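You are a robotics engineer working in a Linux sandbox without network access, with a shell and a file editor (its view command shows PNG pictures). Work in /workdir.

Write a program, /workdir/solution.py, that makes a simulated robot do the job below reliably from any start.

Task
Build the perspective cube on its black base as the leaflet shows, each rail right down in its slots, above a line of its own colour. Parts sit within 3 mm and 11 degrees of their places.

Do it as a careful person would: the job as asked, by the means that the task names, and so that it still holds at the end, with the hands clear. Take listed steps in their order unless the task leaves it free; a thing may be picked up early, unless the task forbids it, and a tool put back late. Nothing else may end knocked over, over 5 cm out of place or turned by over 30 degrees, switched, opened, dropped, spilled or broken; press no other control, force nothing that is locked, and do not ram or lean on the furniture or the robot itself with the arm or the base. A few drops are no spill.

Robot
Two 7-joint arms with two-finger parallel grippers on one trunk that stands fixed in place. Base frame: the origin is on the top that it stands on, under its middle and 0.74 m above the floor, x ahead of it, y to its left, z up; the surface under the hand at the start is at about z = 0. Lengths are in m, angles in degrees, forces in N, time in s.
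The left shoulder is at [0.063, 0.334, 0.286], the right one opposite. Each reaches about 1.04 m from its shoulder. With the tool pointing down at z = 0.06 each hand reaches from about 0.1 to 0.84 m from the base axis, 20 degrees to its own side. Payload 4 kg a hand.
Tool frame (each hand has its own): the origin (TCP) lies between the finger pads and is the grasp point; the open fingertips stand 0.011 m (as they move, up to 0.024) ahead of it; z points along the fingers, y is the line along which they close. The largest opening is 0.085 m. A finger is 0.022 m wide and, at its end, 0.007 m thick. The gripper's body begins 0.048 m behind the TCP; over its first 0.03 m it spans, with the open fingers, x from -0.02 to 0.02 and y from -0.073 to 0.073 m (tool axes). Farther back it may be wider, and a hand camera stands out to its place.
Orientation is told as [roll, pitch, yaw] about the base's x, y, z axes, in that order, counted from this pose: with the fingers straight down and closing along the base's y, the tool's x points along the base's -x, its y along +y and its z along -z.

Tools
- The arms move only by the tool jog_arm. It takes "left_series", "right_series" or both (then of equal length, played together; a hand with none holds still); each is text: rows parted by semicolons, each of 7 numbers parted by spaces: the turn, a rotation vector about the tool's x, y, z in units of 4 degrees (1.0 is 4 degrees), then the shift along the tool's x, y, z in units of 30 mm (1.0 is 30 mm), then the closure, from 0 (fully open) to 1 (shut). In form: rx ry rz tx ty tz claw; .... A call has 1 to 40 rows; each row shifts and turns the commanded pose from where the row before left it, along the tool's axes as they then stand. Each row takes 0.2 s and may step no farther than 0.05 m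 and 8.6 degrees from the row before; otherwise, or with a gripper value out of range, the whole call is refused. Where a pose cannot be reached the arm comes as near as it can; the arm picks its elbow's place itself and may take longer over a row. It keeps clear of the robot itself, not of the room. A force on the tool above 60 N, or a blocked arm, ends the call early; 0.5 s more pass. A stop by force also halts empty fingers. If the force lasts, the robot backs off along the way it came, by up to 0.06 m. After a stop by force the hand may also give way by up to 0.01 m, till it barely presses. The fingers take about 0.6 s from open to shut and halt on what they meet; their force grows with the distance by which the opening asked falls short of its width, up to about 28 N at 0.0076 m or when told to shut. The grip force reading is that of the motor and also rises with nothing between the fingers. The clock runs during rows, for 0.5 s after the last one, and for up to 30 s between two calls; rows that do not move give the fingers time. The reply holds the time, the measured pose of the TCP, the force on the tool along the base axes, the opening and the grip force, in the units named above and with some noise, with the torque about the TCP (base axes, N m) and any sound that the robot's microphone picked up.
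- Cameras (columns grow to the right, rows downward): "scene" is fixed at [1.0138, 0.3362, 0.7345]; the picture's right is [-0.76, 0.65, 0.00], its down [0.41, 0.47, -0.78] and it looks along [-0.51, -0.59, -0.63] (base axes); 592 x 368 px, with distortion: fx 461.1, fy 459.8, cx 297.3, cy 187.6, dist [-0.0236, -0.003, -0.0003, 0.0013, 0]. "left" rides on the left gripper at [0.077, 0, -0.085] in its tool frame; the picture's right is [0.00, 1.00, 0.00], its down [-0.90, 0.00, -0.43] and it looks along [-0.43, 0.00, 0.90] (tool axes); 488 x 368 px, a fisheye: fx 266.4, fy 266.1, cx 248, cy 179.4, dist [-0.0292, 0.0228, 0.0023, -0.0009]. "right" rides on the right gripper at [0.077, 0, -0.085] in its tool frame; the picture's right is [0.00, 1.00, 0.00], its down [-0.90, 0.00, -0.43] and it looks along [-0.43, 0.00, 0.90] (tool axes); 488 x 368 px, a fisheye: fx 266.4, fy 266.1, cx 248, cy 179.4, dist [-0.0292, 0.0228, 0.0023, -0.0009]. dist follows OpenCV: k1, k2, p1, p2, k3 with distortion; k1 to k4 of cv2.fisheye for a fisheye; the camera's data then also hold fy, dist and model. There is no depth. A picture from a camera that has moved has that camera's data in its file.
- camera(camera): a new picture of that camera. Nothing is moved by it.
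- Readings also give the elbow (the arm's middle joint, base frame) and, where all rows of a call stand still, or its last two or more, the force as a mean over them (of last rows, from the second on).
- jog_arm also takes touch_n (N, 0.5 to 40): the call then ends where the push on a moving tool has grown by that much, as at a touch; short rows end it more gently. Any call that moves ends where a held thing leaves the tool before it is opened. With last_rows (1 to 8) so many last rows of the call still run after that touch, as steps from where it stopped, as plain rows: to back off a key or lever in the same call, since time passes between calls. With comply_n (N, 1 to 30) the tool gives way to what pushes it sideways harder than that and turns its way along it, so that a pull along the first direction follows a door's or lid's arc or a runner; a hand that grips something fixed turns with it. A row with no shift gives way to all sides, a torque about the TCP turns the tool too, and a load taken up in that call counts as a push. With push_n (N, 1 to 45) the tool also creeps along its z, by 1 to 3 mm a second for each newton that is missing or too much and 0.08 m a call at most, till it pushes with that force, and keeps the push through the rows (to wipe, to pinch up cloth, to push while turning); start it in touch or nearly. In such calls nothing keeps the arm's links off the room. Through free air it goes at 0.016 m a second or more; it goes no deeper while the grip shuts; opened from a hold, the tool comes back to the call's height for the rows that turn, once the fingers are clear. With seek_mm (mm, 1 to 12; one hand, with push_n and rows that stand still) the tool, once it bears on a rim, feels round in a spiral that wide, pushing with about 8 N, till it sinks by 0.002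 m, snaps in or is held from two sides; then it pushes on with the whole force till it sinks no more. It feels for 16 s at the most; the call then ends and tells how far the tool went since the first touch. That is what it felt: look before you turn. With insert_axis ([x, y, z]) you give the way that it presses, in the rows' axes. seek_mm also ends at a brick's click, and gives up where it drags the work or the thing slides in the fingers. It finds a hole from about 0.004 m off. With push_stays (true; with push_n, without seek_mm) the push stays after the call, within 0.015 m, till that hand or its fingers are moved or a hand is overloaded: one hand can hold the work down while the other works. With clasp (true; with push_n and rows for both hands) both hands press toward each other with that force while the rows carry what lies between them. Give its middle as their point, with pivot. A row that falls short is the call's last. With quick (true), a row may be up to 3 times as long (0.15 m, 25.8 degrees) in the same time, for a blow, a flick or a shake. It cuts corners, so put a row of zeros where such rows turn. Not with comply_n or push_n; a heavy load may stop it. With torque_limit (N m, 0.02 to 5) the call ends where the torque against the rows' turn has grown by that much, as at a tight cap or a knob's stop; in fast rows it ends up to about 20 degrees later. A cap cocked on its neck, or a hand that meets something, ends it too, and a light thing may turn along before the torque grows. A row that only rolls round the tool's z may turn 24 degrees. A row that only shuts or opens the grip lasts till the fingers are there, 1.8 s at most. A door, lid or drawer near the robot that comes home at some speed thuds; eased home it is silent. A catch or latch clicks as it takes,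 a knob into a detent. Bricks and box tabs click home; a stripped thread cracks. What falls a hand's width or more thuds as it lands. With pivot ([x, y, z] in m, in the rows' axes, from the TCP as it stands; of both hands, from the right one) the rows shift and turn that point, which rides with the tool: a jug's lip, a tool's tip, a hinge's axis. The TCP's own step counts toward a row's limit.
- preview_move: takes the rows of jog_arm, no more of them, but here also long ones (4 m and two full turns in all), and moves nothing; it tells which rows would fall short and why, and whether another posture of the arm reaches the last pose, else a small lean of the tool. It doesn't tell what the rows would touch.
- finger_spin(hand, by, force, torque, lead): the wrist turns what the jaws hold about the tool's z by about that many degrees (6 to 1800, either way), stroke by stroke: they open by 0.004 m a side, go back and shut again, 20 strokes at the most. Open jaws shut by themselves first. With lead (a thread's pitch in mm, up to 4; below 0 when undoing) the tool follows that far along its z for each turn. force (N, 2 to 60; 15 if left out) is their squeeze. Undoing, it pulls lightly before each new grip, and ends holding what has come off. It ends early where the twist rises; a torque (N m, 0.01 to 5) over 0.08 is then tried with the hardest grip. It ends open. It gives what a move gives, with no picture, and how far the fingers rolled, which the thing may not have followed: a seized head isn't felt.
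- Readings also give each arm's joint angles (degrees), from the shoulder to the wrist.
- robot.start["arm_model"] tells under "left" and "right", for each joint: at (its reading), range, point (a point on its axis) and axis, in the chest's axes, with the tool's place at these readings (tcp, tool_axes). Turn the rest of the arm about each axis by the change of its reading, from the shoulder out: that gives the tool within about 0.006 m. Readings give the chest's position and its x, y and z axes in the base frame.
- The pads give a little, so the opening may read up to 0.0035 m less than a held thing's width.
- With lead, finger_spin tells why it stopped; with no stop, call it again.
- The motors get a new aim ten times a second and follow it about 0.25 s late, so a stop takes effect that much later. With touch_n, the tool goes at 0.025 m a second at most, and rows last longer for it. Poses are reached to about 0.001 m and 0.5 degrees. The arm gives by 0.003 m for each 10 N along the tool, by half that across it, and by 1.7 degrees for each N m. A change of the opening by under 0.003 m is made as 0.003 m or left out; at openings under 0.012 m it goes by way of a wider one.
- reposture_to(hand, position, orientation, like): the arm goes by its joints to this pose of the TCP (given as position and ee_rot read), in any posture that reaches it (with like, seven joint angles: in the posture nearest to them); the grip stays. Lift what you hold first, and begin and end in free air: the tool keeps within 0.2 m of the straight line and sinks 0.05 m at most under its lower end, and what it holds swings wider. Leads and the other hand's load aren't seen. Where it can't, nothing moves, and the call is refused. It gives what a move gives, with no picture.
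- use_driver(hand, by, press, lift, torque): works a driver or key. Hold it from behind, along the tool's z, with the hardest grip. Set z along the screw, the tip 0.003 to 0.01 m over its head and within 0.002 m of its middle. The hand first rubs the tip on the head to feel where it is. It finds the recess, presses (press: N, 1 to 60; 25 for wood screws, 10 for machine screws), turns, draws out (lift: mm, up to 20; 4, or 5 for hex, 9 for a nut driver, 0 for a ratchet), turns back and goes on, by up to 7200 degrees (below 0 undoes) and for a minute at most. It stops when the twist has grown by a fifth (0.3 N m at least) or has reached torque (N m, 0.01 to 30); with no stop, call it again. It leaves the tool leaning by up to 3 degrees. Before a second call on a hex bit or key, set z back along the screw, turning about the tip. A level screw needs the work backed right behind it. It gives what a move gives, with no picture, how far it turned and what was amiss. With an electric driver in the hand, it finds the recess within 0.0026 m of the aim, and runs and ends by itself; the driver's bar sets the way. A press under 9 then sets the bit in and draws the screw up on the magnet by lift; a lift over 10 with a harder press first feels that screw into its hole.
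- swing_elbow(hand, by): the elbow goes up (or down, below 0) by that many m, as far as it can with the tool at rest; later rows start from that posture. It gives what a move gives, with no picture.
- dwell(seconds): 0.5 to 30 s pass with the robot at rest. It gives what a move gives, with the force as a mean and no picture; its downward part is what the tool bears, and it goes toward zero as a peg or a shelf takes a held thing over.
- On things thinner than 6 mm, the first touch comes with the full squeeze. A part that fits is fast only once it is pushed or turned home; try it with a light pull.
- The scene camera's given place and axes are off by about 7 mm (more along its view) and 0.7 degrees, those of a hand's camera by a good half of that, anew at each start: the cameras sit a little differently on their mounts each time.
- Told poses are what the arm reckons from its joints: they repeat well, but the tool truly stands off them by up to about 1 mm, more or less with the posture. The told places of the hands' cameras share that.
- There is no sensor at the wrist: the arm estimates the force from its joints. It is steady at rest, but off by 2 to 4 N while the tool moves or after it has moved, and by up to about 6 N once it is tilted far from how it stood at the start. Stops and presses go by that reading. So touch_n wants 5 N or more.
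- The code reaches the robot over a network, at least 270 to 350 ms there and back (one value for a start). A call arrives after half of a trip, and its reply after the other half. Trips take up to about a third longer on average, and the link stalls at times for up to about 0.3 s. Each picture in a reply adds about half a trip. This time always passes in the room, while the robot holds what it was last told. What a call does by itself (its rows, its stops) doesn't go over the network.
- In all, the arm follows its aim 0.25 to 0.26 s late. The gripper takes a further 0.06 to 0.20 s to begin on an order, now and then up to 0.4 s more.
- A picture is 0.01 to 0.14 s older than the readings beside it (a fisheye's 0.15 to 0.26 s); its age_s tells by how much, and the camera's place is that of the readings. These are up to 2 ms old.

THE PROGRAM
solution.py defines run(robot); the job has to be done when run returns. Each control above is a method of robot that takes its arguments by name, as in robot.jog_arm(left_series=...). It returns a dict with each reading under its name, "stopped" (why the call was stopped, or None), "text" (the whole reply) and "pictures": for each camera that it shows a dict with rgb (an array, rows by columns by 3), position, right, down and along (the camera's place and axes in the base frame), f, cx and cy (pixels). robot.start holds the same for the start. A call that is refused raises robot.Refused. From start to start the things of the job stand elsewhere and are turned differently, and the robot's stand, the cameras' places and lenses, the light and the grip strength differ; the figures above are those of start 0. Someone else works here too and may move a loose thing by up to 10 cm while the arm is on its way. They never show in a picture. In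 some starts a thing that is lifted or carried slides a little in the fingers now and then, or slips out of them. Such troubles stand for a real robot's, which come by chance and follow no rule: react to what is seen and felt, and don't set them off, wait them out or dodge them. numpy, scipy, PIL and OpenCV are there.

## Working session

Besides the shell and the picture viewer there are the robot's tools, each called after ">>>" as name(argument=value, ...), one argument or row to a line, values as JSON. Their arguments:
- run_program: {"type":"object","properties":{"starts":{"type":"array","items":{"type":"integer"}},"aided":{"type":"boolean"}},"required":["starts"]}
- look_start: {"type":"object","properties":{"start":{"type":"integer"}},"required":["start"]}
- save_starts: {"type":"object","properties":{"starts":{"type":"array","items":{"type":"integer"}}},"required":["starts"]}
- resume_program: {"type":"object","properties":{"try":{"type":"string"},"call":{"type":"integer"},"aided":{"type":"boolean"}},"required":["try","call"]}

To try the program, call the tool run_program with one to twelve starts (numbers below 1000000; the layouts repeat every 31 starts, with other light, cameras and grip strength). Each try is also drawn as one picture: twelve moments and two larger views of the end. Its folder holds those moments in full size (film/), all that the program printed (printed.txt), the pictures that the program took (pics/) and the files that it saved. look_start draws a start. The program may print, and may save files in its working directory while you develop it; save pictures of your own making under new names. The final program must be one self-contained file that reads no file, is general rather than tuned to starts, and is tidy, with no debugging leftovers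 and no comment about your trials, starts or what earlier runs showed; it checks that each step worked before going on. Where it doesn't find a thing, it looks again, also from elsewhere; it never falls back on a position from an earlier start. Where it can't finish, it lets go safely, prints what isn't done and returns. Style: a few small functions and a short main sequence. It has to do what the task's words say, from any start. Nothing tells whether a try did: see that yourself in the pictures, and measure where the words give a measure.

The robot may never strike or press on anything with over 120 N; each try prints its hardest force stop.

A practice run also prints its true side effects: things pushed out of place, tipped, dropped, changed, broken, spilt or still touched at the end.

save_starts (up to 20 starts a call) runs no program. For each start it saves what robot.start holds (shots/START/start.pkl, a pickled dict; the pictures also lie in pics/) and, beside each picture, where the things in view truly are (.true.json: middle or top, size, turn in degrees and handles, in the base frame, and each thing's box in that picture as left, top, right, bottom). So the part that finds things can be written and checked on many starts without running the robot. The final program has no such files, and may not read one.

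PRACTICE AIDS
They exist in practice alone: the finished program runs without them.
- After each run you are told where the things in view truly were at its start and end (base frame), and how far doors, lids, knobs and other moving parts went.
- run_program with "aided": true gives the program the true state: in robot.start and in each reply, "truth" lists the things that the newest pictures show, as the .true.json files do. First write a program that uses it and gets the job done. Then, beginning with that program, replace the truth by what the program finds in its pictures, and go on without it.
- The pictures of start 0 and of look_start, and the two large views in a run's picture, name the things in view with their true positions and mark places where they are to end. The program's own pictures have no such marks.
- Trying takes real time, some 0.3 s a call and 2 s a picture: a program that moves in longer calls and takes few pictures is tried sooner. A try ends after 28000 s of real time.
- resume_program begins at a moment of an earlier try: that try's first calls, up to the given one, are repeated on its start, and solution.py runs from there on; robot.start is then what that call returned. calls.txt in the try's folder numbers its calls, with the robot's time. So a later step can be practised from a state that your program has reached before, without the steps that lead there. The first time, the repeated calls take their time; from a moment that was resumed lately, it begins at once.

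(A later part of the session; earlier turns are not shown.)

```bash
cd /workdir && cat src/30_view.py src/40_fit.py src/50_find.py
```

```text
# ---------------------------------------------------------------- pictures

def camera_pose(picture):
    pose = shift(*picture["position"])
    pose[:3, :3] = Rotation.from_matrix(np.array([picture[k] for k in ("right", "down", "along")]).T).as_matrix()
    return pose


def hidden(points, eye, pose, boxes):
    """Which points the boxes at a pose hide from an eye."""
    points, eye, boxes = apply(inv(pose), points).T, apply(inv(pose), eye)[:, None], np.array(boxes)[..., None]
    with np.errstate(divide="ignore", invalid="ignore"):
        a, b = (boxes[:, 0] + 0.3 * MM - points) / (eye - points), (boxes[:, 1] - 0.3 * MM - points) / (eye - points)
    enter, leave = np.minimum(a, b).max(axis=1), np.maximum(a, b).min(axis=1)
    return ((leave > np.maximum(enter, 0)) & (enter < 1)).any(axis=0)


def sample(image, pixels):
    """The picture's values at an array of pixel places, rows by columns by 2."""
    return cv2.remap(image, pixels.astype(np.float32), None, cv2.INTER_LINEAR, borderMode=cv2.BORDER_REPLICATE)


class View:
    """A picture of the hand camera, with the pose that the tool had."""

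    def __init__(self, picture, tool, mount, opening):
        self.lens, self.tool, self.mount, self.fingers = picture, tool, mount, finger_boxes(opening)
        self.rgb = cv2.GaussianBlur(picture["rgb"].astype(np.float32), (0, 0), 0.5)
        grey = self.rgb.mean(axis=2, keepdims=True)
        self.image = (grey + 2 * (self.rgb - grey)) / np.percentile(grey, 75)

    @property
    def camera(self):
        return self.tool @ self.mount

    def project(self, points):
        """The pixels of points given in the camera's frame."""
        radius = np.maximum(norm(points[..., :2], axis=-1), 1e-9)
        theta = np.arctan2(radius, points[..., 2])
        scale = theta * np.polyval([*self.lens["dist"][::-1], 1], theta ** 2) / radius
        return points[..., :2] * scale[..., None] * (self.lens["f"], self.lens["fy"]) + (self.lens["cx"], self.lens["cy"])

    def sees(self, points, parts=()):
        """Which points (base frame) lie in the picture and behind neither the fingers nor the parts."""
        size = np.array(self.rgb.shape[1::-1])
        off = self.project(apply(inv(self.camera), points)) - size / 2
        seen = (np.abs(off) < size / 2 - 6).all(axis=1) & (norm(off, axis=1) < 0.9 * norm(size / 2))
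        for pose, boxes in [(self.tool, self.fingers)] + [(part.pose, part.shape.boxes) for part in parts]:
            seen[seen] = ~hidden(points[seen], self.camera[:3, 3], pose, boxes)
        return seen

    def in_line(self, part, others):
        """The others that lie near enough to the line of sight to hide some of a part."""
        line = np.linspace(part.centre, self.camera[:3, 3], 20)
        return [other for other in others if other is not part and
                norm(line - other.centre, axis=1).min() < norm(part.shape.half) + norm(other.shape.half)]

    def outline(self, part, others, seen_as):
        """A part's visible edge points, their pixels and the normals there."""
        visible = self.sees(apply(part.pose, part.shape.points), [part, *self.in_line(part, others)])
        points, directions = part.shape.points[visible], part.shape.directions[visible]
        pixels = self.project(apply(seen_as, points))
        along = self.project(apply(seen_as, points + MM * directions)) - pixels
        return points, pixels, unit(along)[:, ::-1] * (-1, 1)

    def find_edges(self, pixels, normals, reach):
        """The offset of the clearest edge along each normal; NaN where there is none."""
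        if not len(pixels):
            return np.zeros(0)
        offsets = np.arange(-reach - 1, reach + 1.01, 0.25)
        profiles = sample(self.image, pixels[:, None] + offsets[:, None] * normals[:, None])
        steps, offsets = norm(profiles[:, 6:] - profiles[:, :-6], axis=2), offsets[3:-3]
        left, middle, right = steps[:, :-2], steps[:, 1:-1], steps[:, 2:]
        peaks = (middle >= left) & (middle > right) & (middle > 0.05)
        best = (peaks * np.sqrt(middle) * (1 - 0.5 * (offsets[1:-1] / reach) ** 2)).argmax(axis=1)
        a, b, c, found = (v[np.arange(len(best)), best] for v in (left, middle, right, peaks))
        return np.where(found, offsets[best + 1] + 0.125 * (c - a) / np.maximum(2 * b - a - c, 1e-9), np.nan)

    @cached_property
    def edge_maps(self):
        """How clearly an edge runs near each pixel, for eight directions of its normal."""
        dx, dy = (cv2.Sobel(self.image, -1, *order) / 8 for order in ((1, 0), (0, 1)))
        slopes = np.array([norm(np.cos(a) * dx + np.sin(a) * dy, axis=2) for a in np.arange(8) * np.pi / 8])
        maps = np.tanh(np.maximum(slopes - np.roll(slopes, 4, axis=0), 0) / 0.06).astype(np.float32)
        return np.array([cv2.GaussianBlur(m, (0, 0), 0.8) for m in maps])

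    @cached_property
    def colours(self):
        """How strongly each pixel shows each colour; for wood, how warm its tone is."""
        red, green, blue = np.log(cv2.GaussianBlur(self.rgb, (0, 0), 0.7) + 8).transpose(2, 0, 1)
        return {"red": np.clip((red - green - 0.4) / 0.3, 0, 1) * (red - green > 1.5 * (green - blue)),
                "green": np.clip((np.minimum(green - red, green - blue) - 0.15) / 0.2, 0, 1),
                "blue": np.clip((blue - (red + green) / 2 - 0.25) / 0.2, 0, 1),
                "wood": (2 * red - green - blue) * (red > green) * (green - blue > np.maximum(0.05, 0.6 * (red - green))),
                "light": np.exp(np.minimum(red, blue))}


# ---------------------------------------------------------------- fitting shapes to pictures

@dataclass(eq=False)
class Part:
    kind: str
    pose: np.ndarray
    quality: float = 0.0
    misses: int = 0

    @property
    def shape(self):
        return SHAPES[self.kind]

    @property
    def centre(self):
        return self.pose[:3, 3]


def align(part, views, others, seen_as, spread, reaches):
    """Finds unknowns, each within about its spread, that lay a part's edges on those of the views.

    seen_as(unknowns, view) is the part's pose in that camera. Also returns the share of edges that fit."""
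    x, spread = np.zeros(len(spread)), np.array(spread)
    for reach in reaches:
        misfits, slopes = [np.zeros(0)], [np.zeros((0, len(x)))]
        for view in views:
            points, pixels, normals = view.outline(part, others, seen_as(x, view))
            moved = np.array([view.project(apply(seen_as(x + 0.01 * d, view), points)) for d in np.diag(spread)])
            slopes.append(100 * ((moved - pixels) * normals).sum(axis=2).T)
            misfits.append(view.find_edges(pixels, normals, reach))
        misfit, slope = np.concatenate(misfits), np.vstack(slopes)
        count, found, step = len(misfit), ~np.isnan(misfit), np.zeros(len(x))
        misfit, slope = misfit[found], slope[found]
        for _ in range(6):
            weighted = slope.T / (1 + ((misfit - slope @ step) / (0.3 * reach)) ** 2)
            step = np.linalg.solve(weighted @ slope + np.eye(len(x)), weighted @ misfit - x / spread)
        x += step * spread
    return x, np.exp(-((misfit - slope @ step) / 0.7) ** 2).sum() / (count + 10)


def colour_share(part, views, others):
    """How much of a rail's or a post's middle line shows its colour; 1 for other things."""
    shown, seen = 1.0, 1
    for view in views if part.kind in ("red", "green", "blue") else ():
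        line = apply(part.pose, np.outer(np.linspace(-0.059, 0.059, 12), part.shape.half == part.shape.half.max()))
        values = sample(view.colours[part.kind], view.project(apply(inv(view.camera), line))[None])[0]
        visible = view.sees(line, view.in_line(part, others))
        shown, seen = shown + values[visible].sum(), seen + visible.sum()
    return shown / seen


def refit(part, views, others, spread, about=None, reaches=(4, 2.5, 1.5, 1.5)):
    """The part as the views show it. spread: mm and degrees along the axes of the frame `about`."""
    about = shift(*part.centre) if about is None else about
    others = [other for other in others if other is not part]

    def moved(x):
        return about @ twist(x) @ inv(about) @ part.pose

    x, quality = align(part, views, others, lambda x, view: inv(view.camera) @ moved(x),
                       np.multiply(spread, [MM] * 3 + [1] * 3), reaches)
    seen = Part(part.kind, moved(x), quality, part.misses)
    seen.quality *= min(1, colour_share(seen, views, others) / 0.45)
    return seen


def turn_right_way(part, views, others):
    """Turns a part to the look-alike position that its slots, holes or tongues bear out; says if that was another."""
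    def evidence(way):
        total, turned = 0.0, Part(part.kind, part.pose @ way)
        for view in views:
            _, pixels, normals = view.outline(turned, others, inv(view.camera) @ turned.pose)
            total += (np.nan_to_num(np.exp(-(view.find_edges(pixels, normals, 1.5) / 0.9) ** 2)) - 0.45).sum()
        return total + 4 * (gap(way, turn())[1] < 1)

    others = [other for other in others if other is not part]
    way = max(MISTAKABLE[part.kind], key=evidence)
    part.pose = part.pose @ way
    return gap(way, turn())[1] > 1


def best_guesses(kind, poses, offsets, views, others, count=3):
    """Tries each pose at each offset against the edges of the views; returns the likeliest as parts."""
    guesses = []
    for pose in poses:
        total, seen = np.zeros(len(offsets)), 10
        for view in views:
            seen_as = inv(view.camera) @ pose
            points, _, normals = (a[::2] for a in view.outline(Part(kind, pose), others, seen_as))
            pixels = view.project(apply(seen_as, points) + (offsets @ view.camera[:3, :3])[:, None])
            u, v = np.clip(np.rint(pixels), 0, np.array(view.rgb.shape[1::-1]) - 1).astype(int).transpose(2, 0, 1)
            direction = np.rint(np.arctan2(normals[:, 1], normals[:, 0]) / np.pi * 8).astype(int) % 8
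            total, seen = total + view.edge_maps[direction, v, u].sum(axis=1), seen + len(points)
        guesses.append(Part(kind, shift(*offsets[total.argmax()]) @ pose, total.max() / seen))
    return sorted(guesses, key=lambda guess: -guess.quality)[:count]


def grid(*ranges):
    """All points of a grid; each range is (from, to, step) in mm."""
    return MM * np.array(list(product(*(np.arange(a, b + step / 2, step) for a, b, step in ranges))))


def calibrate(base, views, others=()):
    """Finds how the camera truly sits on the hand, and where the base is, from views of the base."""
    mount = views[0].mount
    x, quality = align(base, views, others,
                       lambda x, view: inv(view.tool @ twist(x[:6]) @ mount) @ base.pose @ twist(x[6:]),
                       [6 * MM] * 3 + [1] * 3 + [10 * MM, 10 * MM, 0.1 * MM, 0.02, 0.02, 3], (12, 8, 5, 3, 2, 1.5, 1.5))
    mount[:] = twist(x[:6]) @ mount
    base.pose, base.quality = base.pose @ twist(x[6:]), quality


# ---------------------------------------------------------------- finding things

CELL = 3
PLAN = grid((0, 720, CELL), (-900, 330, CELL), (0, 0, 1)).reshape(720 // CELL + 1, -1, 3)
TRAY_TOP, BASE_TOP = 0.009, 0.027


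def layer(views, colour, height, share=50, plan=PLAN):
    """A map of a level plane: how much of a colour each cell shows, as a percentile over the views."""
    cells, maps = (plan + (0, 0, height)).reshape(-1, 3), []
    for view in views:
        values = sample(view.colours[colour], view.project(apply(inv(view.camera), cells)).reshape(len(plan), -1, 2))
        seen = unit(view.camera[:3, 3] - cells)[:, 2] > 0.62
        seen[seen] = view.sees(cells[seen])
        maps.append(np.where(seen, values.ravel(), np.inf))
    maps, count = np.sort(maps, axis=0), np.isfinite(maps).sum(axis=0)
    values = np.where(count > 1, maps[(count - 1) * share // 100, np.arange(len(cells))], 0)
    return values.reshape(plan.shape[:2]).astype(np.float32)


def footprint(yaw, *rectangles):
    """A filter that averages a map over rectangles (x range, y range in mm) turned by a yaw."""
    size = int(np.abs(rectangles).max() * 1.42 / CELL)
    cells = apply(turn(z=-yaw), grid(*[(-size * CELL, size * CELL, CELL)] * 2, (0, 0, 1)))[:, :2] / MM
    inside = np.any([((cells >= low) & (cells <= high)).all(axis=1) for low, high in map(np.transpose, rectangles)], axis=0)
    return (inside / inside.sum()).reshape(2 * size + 1, -1).astype(np.float32)


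def peaks(scores, yaws, least, apart):
    """Level poses at the local maxima of one score map for each yaw, the highest first."""
    best = np.max(scores, axis=0)
    best = best + 0.01 * ndimage.gaussian_filter(best, 3)
    cells = np.argwhere((best == ndimage.maximum_filter(best, 2 * (apart // CELL) + 1)) & (best > least))
    return [shift(*PLAN[i, j]) @ turn(z=yaws[np.argmax([score[i, j] for score in scores])])
            for i, j in sorted(cells, key=lambda cell: -best[tuple(cell)])]


def find_base(views):
    """The base, turned so that its green lines run along its x."""
    yaws, along, sides = range(-90, 90, 3), (-75, 75), [(-PITCH - 6, -PITCH + 6), (PITCH - 6, PITCH + 6)]
    red, green = (layer(views, colour, BASE_TOP, 100) for colour in ("red", "green"))
    scores = [np.min([cv2.filter2D(green, -1, footprint(yaw, (along, side))) for side in sides]
                     + [cv2.filter2D(red, -1, footprint(yaw, (side, along))) for side in sides], axis=0) for yaw in yaws]
    found = peaks(scores, yaws, 0.25, 100)
    return Part("base", shift(z=BASE_TOP) @ found[0]) if found else None


def nearest_views(views, point, count=4):
    views = [view for view in views if view.sees(point[None])[0]]
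    return sorted(views, key=lambda view: norm((view.camera[:3, 3] - point) * (1, 1, 0.5)))[:count]


def block_places(views):
    """Rough places for blocks, the likeliest first: each as a spot, ways to lie there, and offsets to try."""
    upright = [turn(z=yaw) for yaw in range(0, 360, 10)]
    tumbled = [way @ turn(x=x, y=y) for x, y in ((0, 90), (0, -90), (90, 0), (-90, 0), (0, 180)) for way in upright]
    tilted = [turn(x=x, y=y) @ way for x, y in ((0, 20), (0, -20), (20, 0), (-20, 0)) for way in upright]
    askew = [way @ turn(y=y) for y in (90, 180) for way in tilted]
    for height, ways, count in ((0.029, upright, 24), (0.029, tilted, 14), (0.029, tumbled, 14), (0.047, upright + tumbled, 14),
                                (0.038, tilted + askew, 14), (0.056, tilted + askew, 14), (0.076, upright + tumbled, 14)):
        tone = layer(views, "wood", height + 0.009)
        wood = np.clip((tone - np.median(tone[tone > 0.2])) / 0.45, 0, 1)
        score = cv2.filter2D(wood, -1, footprint(0, [(-13, 13)] * 2)) - 0.5 * ndimage.uniform_filter(wood, 31)
        for spot in peaks([score], [0], 0.2, 12)[:count]:
            yield shift(z=height) @ spot, ways, grid((-12, 12, 2), (-12, 12, 2), (-9, 5, 4.5))


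def bar_places(kind, views, known):
    """The same for rails or posts: lying, standing, or leaning in any way."""
    lying, yaws = layer(views, kind, 0.022), range(0, 180, 4)
    scores = [cv2.filter2D(lying, -1, footprint(yaw, [(-64, 64), (-8, 8)])) for yaw in yaws]
    along = turn(y=90 * (kind == "blue"))
    for spot in peaks(scores, yaws, 0.6, 12):
        ways = [turn(z=yaw) @ turn(x=roll) @ along for yaw in (-2, 0, 2) for roll in (0, 90)]
        yield shift(z=0.018) @ spot, ways, grid((-10, 10, 2), (-10, 10, 2), (-9, 18, 4.5))
    if kind == "blue":
        score = ndimage.uniform_filter(np.min([layer(views, kind, z) for z in (0.06, 0.09, 0.12)], axis=0), 4)
        for spot in peaks([score], [0], 0.25, 18):
            yield shift(z=0.092) @ spot, [turn(z=yaw) for yaw in range(0, 90, 15)], grid((-6, 6, 2), (-6, 6, 2), (-18, 18, 3))
    for spot in stray_lines(kind, views, known):
        ways = [turn(0, *aside) @ turn(x=roll) @ along for aside in product(range(-12, 13, 6), repeat=2) for roll in (0, 30, 60)]
        yield spot, ways, grid((-9, 9, 3), (-9, 9, 3), (-15, 15, 3))


def stray_lines(kind, views, known):
    """Poses whose x runs through space that shows a colour for which no known part accounts."""
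    for view in views:
        stray = view.colours[kind].copy()
        for part in known:
            if part.kind == kind and view.sees(part.centre[None])[0]:
                pixels = view.project(apply(inv(view.camera) @ part.pose, part.shape.cloud))
                cv2.fillConvexPoly(stray, cv2.convexHull(np.rint(pixels).astype(np.int32)), 0)
        view.colours["stray"] = cv2.GaussianBlur(stray, (0, 0), 4)
    size, ways = 2 * CELL * MM, [turn(z=yaw) @ turn(y=pitch) for yaw in range(0, 360, 5) for pitch in range(0, 90, 6)]
    volume = np.dstack([layer(views, "stray", z, 40, PLAN[::2, ::2]) for z in np.arange(0, 0.26, size)])
    cells, run = np.argwhere(volume > 0.4), grid((-60, 60, 15), (0, 0, 1), (0, 0, 1)) / size
    scores = np.array([ndimage.map_coordinates(volume, (cells[:, None] + apply(way, run)).T, order=1).mean(axis=0) for way in ways])
    for _ in range(10):
        if scores.max(initial=0) > 0.35:
            way, cell = np.unravel_index(scores.argmax(), scores.shape)
            yield shift(*PLAN[0, 0] + cells[cell] * size) @ ways[way]
            scores[:, norm(cells - cells[cell], axis=1) < 3.5] = 0


def overlap(a, b):
    """Whether two parts would fill much of the same space."""
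    return (distances(apply(b.pose, b.shape.cloud) + (0, 0, 0.004 * (a.kind == "base")), a.pose, a.shape.boxes) == 0).mean() > 0.2


def rests(part, others):
    """Whether a part lies on the table or on one of the others, and fills the space of none."""
    cloud = apply(part.pose, part.shape.cloud)
    borne = cloud[:, 2].min() < 0.02 or any(distances(cloud, other.pose, other.shape.boxes).min() < 0.006 for other in others)
    return borne and cloud[:, 2].min() > -0.006 and not any(overlap(other, part) for other in others)


def find_parts(kind, views, known, wanted):
    """Up to so many parts of a kind that the views show, other than those known."""
    found, likely = list(known), []
    for spot, ways, offsets in block_places(views) if kind == "block" else bar_places(kind, views, found):
        near = nearest_views(views, spot[:3, 3])
        if len(near) < 2 or any(overlap(part, Part(kind, spot @ ways[0])) for part in found if part.kind != "base"):
            continue
        guesses = best_guesses(kind, [spot @ way for way in ways], offsets, near[:3], found)
        fits = [refit(guess, near, found, (4, 4, 4, tilt, tilt, 8), reaches=(3, 2, 2, 1.5, 1.5))
                for guess in guesses for tilt in (0.3, 8)]
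        part = max(fits, key=lambda fit: fit.quality + 0.06 * (np.abs(fit.pose[2, :3]).max() > 0.999))
        if part.quality > 0.48 and rests(part, found):
            (found if part.quality > 0.58 else likely).append(part)
        if len(found) == len(known) + wanted:
            break
    for part in sorted(likely, key=lambda fit: -fit.quality):
        if rests(part, found):
            found.append(part)
    return found[len(known):][:wanted]


def find_leaflet(views, base):
    """The leaflet leans back from a foot that shows as a long bright edge behind the base."""
    light, yaws = layer(views, "light", 0) * (PLAN[..., 0] < base.centre[0] + 0.05), range(-45, 46, 3)
    light /= np.median(light[light > 0])
    scores = [(cv2.filter2D(light, -1, footprint(yaw, [(-12, 0), (-210, 210)]))
               - cv2.filter2D(light, -1, footprint(yaw, [(0, 12), (-210, 210)]))) * (PLAN[..., 0] < base.centre[0])
              for yaw in yaws]
    return [Part("leaflet", foot @ turn(y=-31) @ shift(z=0.15)) for foot in peaks(scores, yaws, 0.3, 200)[:1]]


def find_racks(posts):
    """Each rack holds two posts upright, 0.08 m apart."""
    pairs = [(a.centre, b.centre) for a, b in combinations(posts, 2) if abs(norm(a.centre - b.centre) - 0.08) < 0.005]
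    return [Part("rack", shift(*(a + b)[:2] / 2, 0.018) @ turn(z=np.degrees(np.arctan2(a[0] - b[0], b[1] - a[1])))) for a, b in pairs]
```

```bash
cd /workdir && cat src/55_cube.py src/60_bench.py src/65_grips.py
```

```text
# ---------------------------------------------------------------- the cube

CUBE_TURNS = [turn(*vector) for vector in Rotation.create_group("O").as_rotvec(degrees=True)]
ALIKE = {"block": [turn()],
         "blue": [t for t in CUBE_TURNS if abs(t[2, 2]) > 0.5],
         **dict.fromkeys(("red", "green"), [t for t in CUBE_TURNS if abs(t[0, 0] * t[2, 2]) > 0.5])}
SPUN = {"block": [t for t in CUBE_TURNS if t[2, 2] > 0.5],
        "blue": ALIKE["blue"],
        **dict.fromkeys(("red", "green"), [t for t in CUBE_TURNS if abs(t[0, 0]) > 0.5])}
MISTAKABLE = {"block": CUBE_TURNS, "blue": [turn()], **dict.fromkeys(("red", "green"), [turn(), turn(x=90)])}


@dataclass(eq=False)
class Seat:
    """A place for a part. Its anchors are points on the parts of the seats that bear it."""
    name: str
    kind: str
    on_base: np.ndarray
    anchors: list = ()
    depth: float = 0.014
    part: Part = None

    def pose(self, base):
        pose = base.pose @ self.on_base
        if self.anchors:
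            points = np.array([apply(seat.part.pose, MM * np.array(point)) for seat, point in self.anchors])
            pose[:2, 3] = points.mean(axis=0)[:2]
            if len(points) == 2:
                x, y, _ = points[1] - points[0]
                pose[:3, :3] = turn(z=np.degrees(np.arctan2(y, x)))[:3, :3]
        return pose

    def accept(self, part, base):
        """Counts a part as built in if it sits here, right down."""
        target = base.pose @ self.on_base
        for pose in [part.pose @ way for way in ALIKE[self.kind] if part.kind == self.kind]:
            off = pose[:3, 3] - target[:3, 3]
            if norm(off[:2]) < 5 * MM and -8 * MM < off[2] < 6 * MM and gap(pose, target)[1] < 10:
                self.part, part.pose = part, shift(z=-off[2]) @ level(pose, 2 if self.kind == "blue" else 10)


def leaflet_order():
    """The seats in the order of the leaflet: blocks, rails, posts, top blocks, top rails."""
    def at(k, x, z):
        return turn(z=90 * k) @ shift(x * MM, -PITCH * MM, z * MM)

    def rails(name, blocks, z):
        return [Seat("%s %s rail %d" % (name, kind, k // 2 + 1), kind, at(k, 0, z),
                     [(blocks[k], (15, 0, 0)), (blocks[(k + 1) % 4], (0, 15, 0))], 0.028)
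                for k, kind in ((0, "green"), (2, "green"), (1, "red"), (3, "red"))]

    feet = [Seat("bottom block %d" % (k + 1), "block", at(k, -PITCH, 20)) for k in range(4)]
    posts = [Seat("post %d" % (k + 1), "blue", at(k, -PITCH, 105), [(feet[k], (0, 0, 20))]) for k in range(4)]
    tops = [Seat("top block %d" % (k + 1), "block", at(k, -PITCH, 190), [(posts[k], (0, 0, 75))]) for k in range(4)]
    return feet + rails("bottom", feet, 20) + posts + tops + rails("top", tops, 190)


# ---------------------------------------------------------------- the bench: what is where, and safe moves

class Bench:
    """What the robot knows of the work, and the looks and moves that depend on it."""

    def __init__(self, robot):
        self.robot, self.hand, self.helper = robot, Hand(robot, "right"), Hand(robot, "left")
        self.told_mount = inv(self.hand.pose) @ camera_pose(robot.start["pictures"]["right"])
        self.mount = self.told_mount.copy()
        self.seats, self.base, self.loose, self.standing, self.spots = leaflet_order(), None, [], [], []
        self.held, self.in_hand, self.taken_from = None, None, None

    @property
    def built(self):
        return [seat.part for seat in self.seats if seat.part]

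    @property
    def empty_seats(self):
        return [seat for seat in self.seats if not seat.part]

    @property
    def parts(self):
        return [self.base] * bool(self.base) + self.standing + self.built + self.loose

    def look(self):
        picture = self.robot.camera(camera="right")["pictures"]["right"]
        self.hand.pose = camera_pose(picture) @ inv(self.told_mount)
        keep(self, picture)  #DBG
        return View(picture, self.hand.pose, self.mount, self.hand.width)

    def look_from(self, poses):
        views = []
        for pose in poses:
            self.hand.move(pose)
            views.append(self.look())
        return views

    def obstacles(self, *but):
        return np.vstack([np.zeros((0, 3))] + [apply(p.pose, p.shape.cloud) for p in self.parts if p not in but])

    def room(self, pose, opening, cloud, load=None):
        """The distance from the hand at a pose, and from its load, to a cloud of points."""
        near = cloud[distances(cloud, pose, [box(130, 110, (-350, 190))]) == 0]
        gaps = [distances(near, pose, finger_boxes(opening) + WRIST_BOXES)]
        if load:
            gaps.append(distances(near, pose @ self.in_hand, load.shape.boxes))
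        lowest = min(apply(pose, list(product(*corners.T)))[:, 2].min() for corners in WRIST_BOXES)
        return min(np.min(gaps, initial=0.05), lowest - TRAY_TOP)

    def raised(self, pose, height):
        """The pose at another height, moved in or out as far as the arm's reach asks."""
        bearing, distance, _, *wrist = self.hand.to_polar(pose)
        poses = [self.hand.from_polar(bearing, distance + out, height, *wrist)
                 for step in np.arange(0, 0.2, 0.01) for out in (-step, step)]
        return next((p for p in poses if self.hand.margin(p) > 0), poses[0])

    def route(self, start, goal):
        """Way points up, across and down, at the lowest height that keeps clear of everything."""
        hand, cloud = self.hand, self.obstacles()
        opening, margin = max(hand.opening, hand.width), min(hand.margin(start), 0) - 5
        up, down = (min(0.012, 0.7 * self.room(pose, opening, cloud, self.held) - 0.001) for pose in (start, goal))
        for height in np.arange(max(start[2, 3], goal[2, 3]), 0.48, 0.015):
            first, second = self.raised(start, height), self.raised(goal, height)
            if all(hand.margin(pose) > margin and self.room(pose, opening, cloud, self.held) >= least
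                   for a, b, least in ((first, second, 0.02), (start, first, up), (second, goal, down))
                   for pose in hand.path(a, b, pace=0.4)):
                return first, second, goal
        raise Setback("there is no clear way")

    def travel(self, goal):
        """Goes to a pose. The empty hand swings round high up, which keeps the elbow from drifting."""
        hand = self.hand
        if not self.held:
            here, there = (hand.to_polar(pose)[:4] * (1, 0, 0, 1) + (0, 0.33, 0.36, 0) for pose in (hand.pose, goal))
            hand.move(*self.route(hand.pose, hand.from_polar(*here)))
            for stage in np.linspace(here, there, 2 + int(abs(here[0] - there[0]) / 70))[int(abs(hand.joints[2]) < 60):]:
                hand.swing(hand.from_polar(*stage))
        hand.move(*self.route(hand.pose, goal))


def overview(hand, attempt):
    """Tool poses from which the camera covers all that the arm can reach; others for each attempt."""
    height, aside = 0.32 + 0.02 * (attempt % 3), (0, 8, -8, 4)[attempt % 4]
    return ([hand.from_polar(bearing + aside, 0.35, height) for bearing in (-64, -32, 0, 32, 64)]
            + [hand.from_polar(bearing - aside, 0.51, height, 180, 0, 8, 0) for bearing in (56, 32, 6, -20, -44)])


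def locate_base(bench, views):
    """Finds the empty base and calibrates the camera on it, with closer looks from all sides."""
    base = find_base(views)
    if not base:
        raise Setback("the base was not found")
    calibrate(base, views)
    close = [shift(*base.centre[:2], z) @ turn(z=yaw) @ turn(y=pitch) @ DOWN @ shift(-0.025)
             for yaw, pitch, z in ((60, 0, 0.3), (130, -18, 0.15), (180, -8, 0.1), (230, -18, 0.15), (300, 0, 0.22))]
    calibrate(base, views + bench.look_from(close))
    bench.base, bench.standing = base, find_leaflet(views, base)
    note("base", show(bench.base), "mount", (bench.mount - bench.told_mount)[:3, 3] / MM)  #DBG


def follow_base(bench, views):
    """Checks where the base is; if it has been moved, what is built on it has gone along."""
    guesses = [bench.base] + [Part("base", found.pose @ turn(z=yaw)) for found in [find_base(views)] if found
                              for yaw in (0, 180) if gap(found.pose @ turn(z=yaw), bench.base.pose)[1] < 90]
    fits = [refit(guess, views, bench.built, (5, 5, 0.1, 0.02, 0.02, 2), reaches=(5, 3, 2, 1.5)) for guess in guesses]
    seen = max(fits, key=lambda fit: fit.quality)
    note("base again", *map(show, fits))  #DBG
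    if seen.quality > 0.55:
        bench.base.pose = seen.pose
        for seat in bench.seats:
            if seat.part and gap(seat.part.pose, seen.pose @ seat.on_base)[0] > 0.004:
                seat.part.pose = seen.pose @ seat.on_base


def take_stock(bench, views):
    """Checks the parts that were known, and looks for the others."""
    parts = []
    for part in bench.built + bench.loose:
        near = nearest_views(views, part.centre)
        seen = refit(part, near, bench.parts, (2, 2, 2, 3, 3, 3))
        note("again", show(seen), "moved %.1f" % (norm(seen.centre - part.centre) / MM), len(near))  #DBG
        if part in bench.loose:
            parts += [seen] * int(seen.quality > 0.48)
        elif not near or seen.quality > 0.3:
            parts.append(part if gap(seen.pose, part.pose)[0] < 0.005 else seen)
    for kind in ("blue", "red", "green", "block"):
        missing = sum(seat.kind == kind for seat in bench.seats) - sum(part.kind == kind for part in parts)
        parts += find_parts(kind, views, [bench.base] + bench.standing + parts, missing) if missing else []
    for part in parts:
        if part not in bench.built:
            turn_right_way(part, nearest_views(views, part.centre), [bench.base] + parts)
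            part.pose = level(part.pose, 8)
    for seat in bench.seats:
        seat.part = None
        for part in parts:
            seat.accept(part, bench.base)
    bench.loose = [part for part in parts if part not in bench.built]
    for part in bench.loose:  #DBG
        note("found", show(part), against_truth(part))  #DBG


def survey(bench, attempt):
    """Looks over the whole bench from above."""
    poses = overview(bench.hand, attempt)
    bench.travel(poses[0])
    bench.hand.opening = Hand.OPEN
    views = bench.look_from(poses)
    (follow_base if bench.base else locate_base)(bench, views)
    take_stock(bench, views)
    if not bench.spots:
        bench.standing += find_racks([part for part in bench.loose if part.kind == "blue"])
        bench.spots = [np.r_[part.centre[:2], TRAY_TOP] for part in bench.loose
                       if abs(bottom(part.kind, part.pose) - TRAY_TOP) < 0.003 and part.kind != "blue"]


# ---------------------------------------------------------------- choosing a part and a grip

HOVER, PLAY = 0.065, 0.010


def thickness(kind):
    return 0.040 if kind == "block" else 0.018


def bottom(kind, pose):
    return apply(pose, SHAPES[kind].cloud)[:, 2].min()


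def grips(kind, pose):
    """Poses of the tool on a part, in its frame, that take it from above; each with what speaks against it."""
    upright = max(CUBE_TURNS, key=lambda way: (pose @ way)[2, 2])
    half = np.abs(upright[:3, :3].T) @ SHAPES[kind].half
    height, depth = 0.035 * (half[2] > 0.05), (0.001 if kind == "block" else 0.006) - fingertip(thickness(kind))
    return [(60 * abs(along) + 300 * shallow,
             upright @ turn(z=yaw) @ shift(along, 0, height) @ turn(y=pitch) @ DOWN @ shift(z=depth - shallow))
            for yaw in (0, 90, 180, 270) if half[1 - yaw // 90 % 2] < 0.03
            for pitch in (0, -10, -20, -30, -35, -40, -45, 10, 20, 30, 45, 60)
            for along in ((0, -0.015, 0.015) if half[yaw // 90 % 2] > 0.05 else (0,)) for shallow in (0, 0.005)]


def off_the_floor(kind, pose, grip):
    """The grip, drawn back until the fingertips clear what the part lies on."""
    tips = apply(pose @ grip, [(x, 0, fingertip(thickness(kind))) for x in (-0.011, 0.011)])
    lack = max(bottom(kind, pose) + 0.003 - tips[:, 2].min(), 0)
    return grip @ shift(z=-lack / max(-(pose @ grip)[2, 2], 0.3))


def strain(bench, kind, tool, hover, cloud):
    """How awkward it is to come from a hovering pose and work at a tool pose; infinite if it can't be done."""
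    tilt, poses = angle(-tool[2, 2]), (tool, shift(z=0.03) @ tool, hover)
    if tilt > 62 or abs(tool[2, 1]) > 0.5:
        return np.inf
    margin = min(map(bench.hand.margin, poses))
    room = min(bench.room(pose, thickness(kind) + PLAY, cloud) for pose in poses) if margin > 0 else 0
    if room < 0.001:
        return np.inf
    return tilt / 10 + tool[2, 0] + 2 * max(0, 1 - margin / 20) ** 2 + 8 * max(0, 1 - room / 0.02) ** 2


def choose(bench, parts, target, ways):
    """Which of the parts is easiest to bring to a target pose, which way round, and with which grip."""
    best, choice = np.inf, None
    for part in parts:
        kind, cloud = part.kind, bench.obstacles(part)
        sets = [(cost + strain(bench, kind, target @ grip, shift(z=HOVER) @ target @ grip, cloud), grip)
                for cost, grip in grips(kind, target)]
        for (cost, grip), way in product(sorted(sets, key=lambda entry: entry[0]), ways):
            cost += 3 * norm(part.centre - target[:3, 3]) + part.misses
            if cost < best:
                grip = off_the_floor(kind, part.pose @ way, grip)
                tool = part.pose @ way @ grip
                cost += strain(bench, kind, tool, tool @ shift(z=-HOVER), cloud)
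                if cost < best:
                    best, choice = cost, (part, way, grip)
    if choice:  #DBG
        note("chose", show(choice[0]), "cost %.1f" % best, "pitch %.0f" % np.degrees(np.arcsin((target @ choice[2])[2, 0])), "yaw %.0f" % heading(target @ choice[2]), "tips", apply(choice[2], (0, 0, fingertip(thickness(kind)))) / MM)  #DBG
    return choice


def can_take(bench, part, pose):
    """Whether a part at a pose can be taken with a grip that would also serve at a seat."""
    kind, cloud = part.kind, bench.obstacles(part)
    tools = (pose @ off_the_floor(kind, pose, grip) for _, grip in grips(kind, turn()) if grip[2, 0] < 0.1)
    return any(strain(bench, kind, tool, tool @ shift(z=-HOVER), cloud) < np.inf for tool in tools)


def resting_poses(bench, part):
    """Free places to lay a part down so that it can be taken again, with its right side up if possible."""
    kind, side, cloud = part.kind, turn(y=-90), bench.obstacles(part)
    spots = sorted(bench.spots, key=lambda spot: -norm(cloud - spot, axis=1).min())
    poses = [rack.pose @ shift(0, y, 0.074) for rack in bench.standing for y in (-0.04, 0.04)
             if (kind, rack.kind) == ("blue", "rack")]
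    poses += [shift(*spot) @ shift(z=thickness(kind) / 2) @ turn(z=yaw) @ lie
              for lie in {"block": (turn(), side), "blue": (side,)}.get(kind, (turn(),))
              for spot in spots[:5] for yaw in range(90, 450, 30)]
    for pose in poses:
        above = cloud[cloud[:, 2] > bottom(kind, pose) + (0.016 if pose[2, 3] > 0.08 else 0)]
        if distances(above, pose, part.shape.boxes).min() > 0.016 and can_take(bench, part, pose):
            yield pose
```

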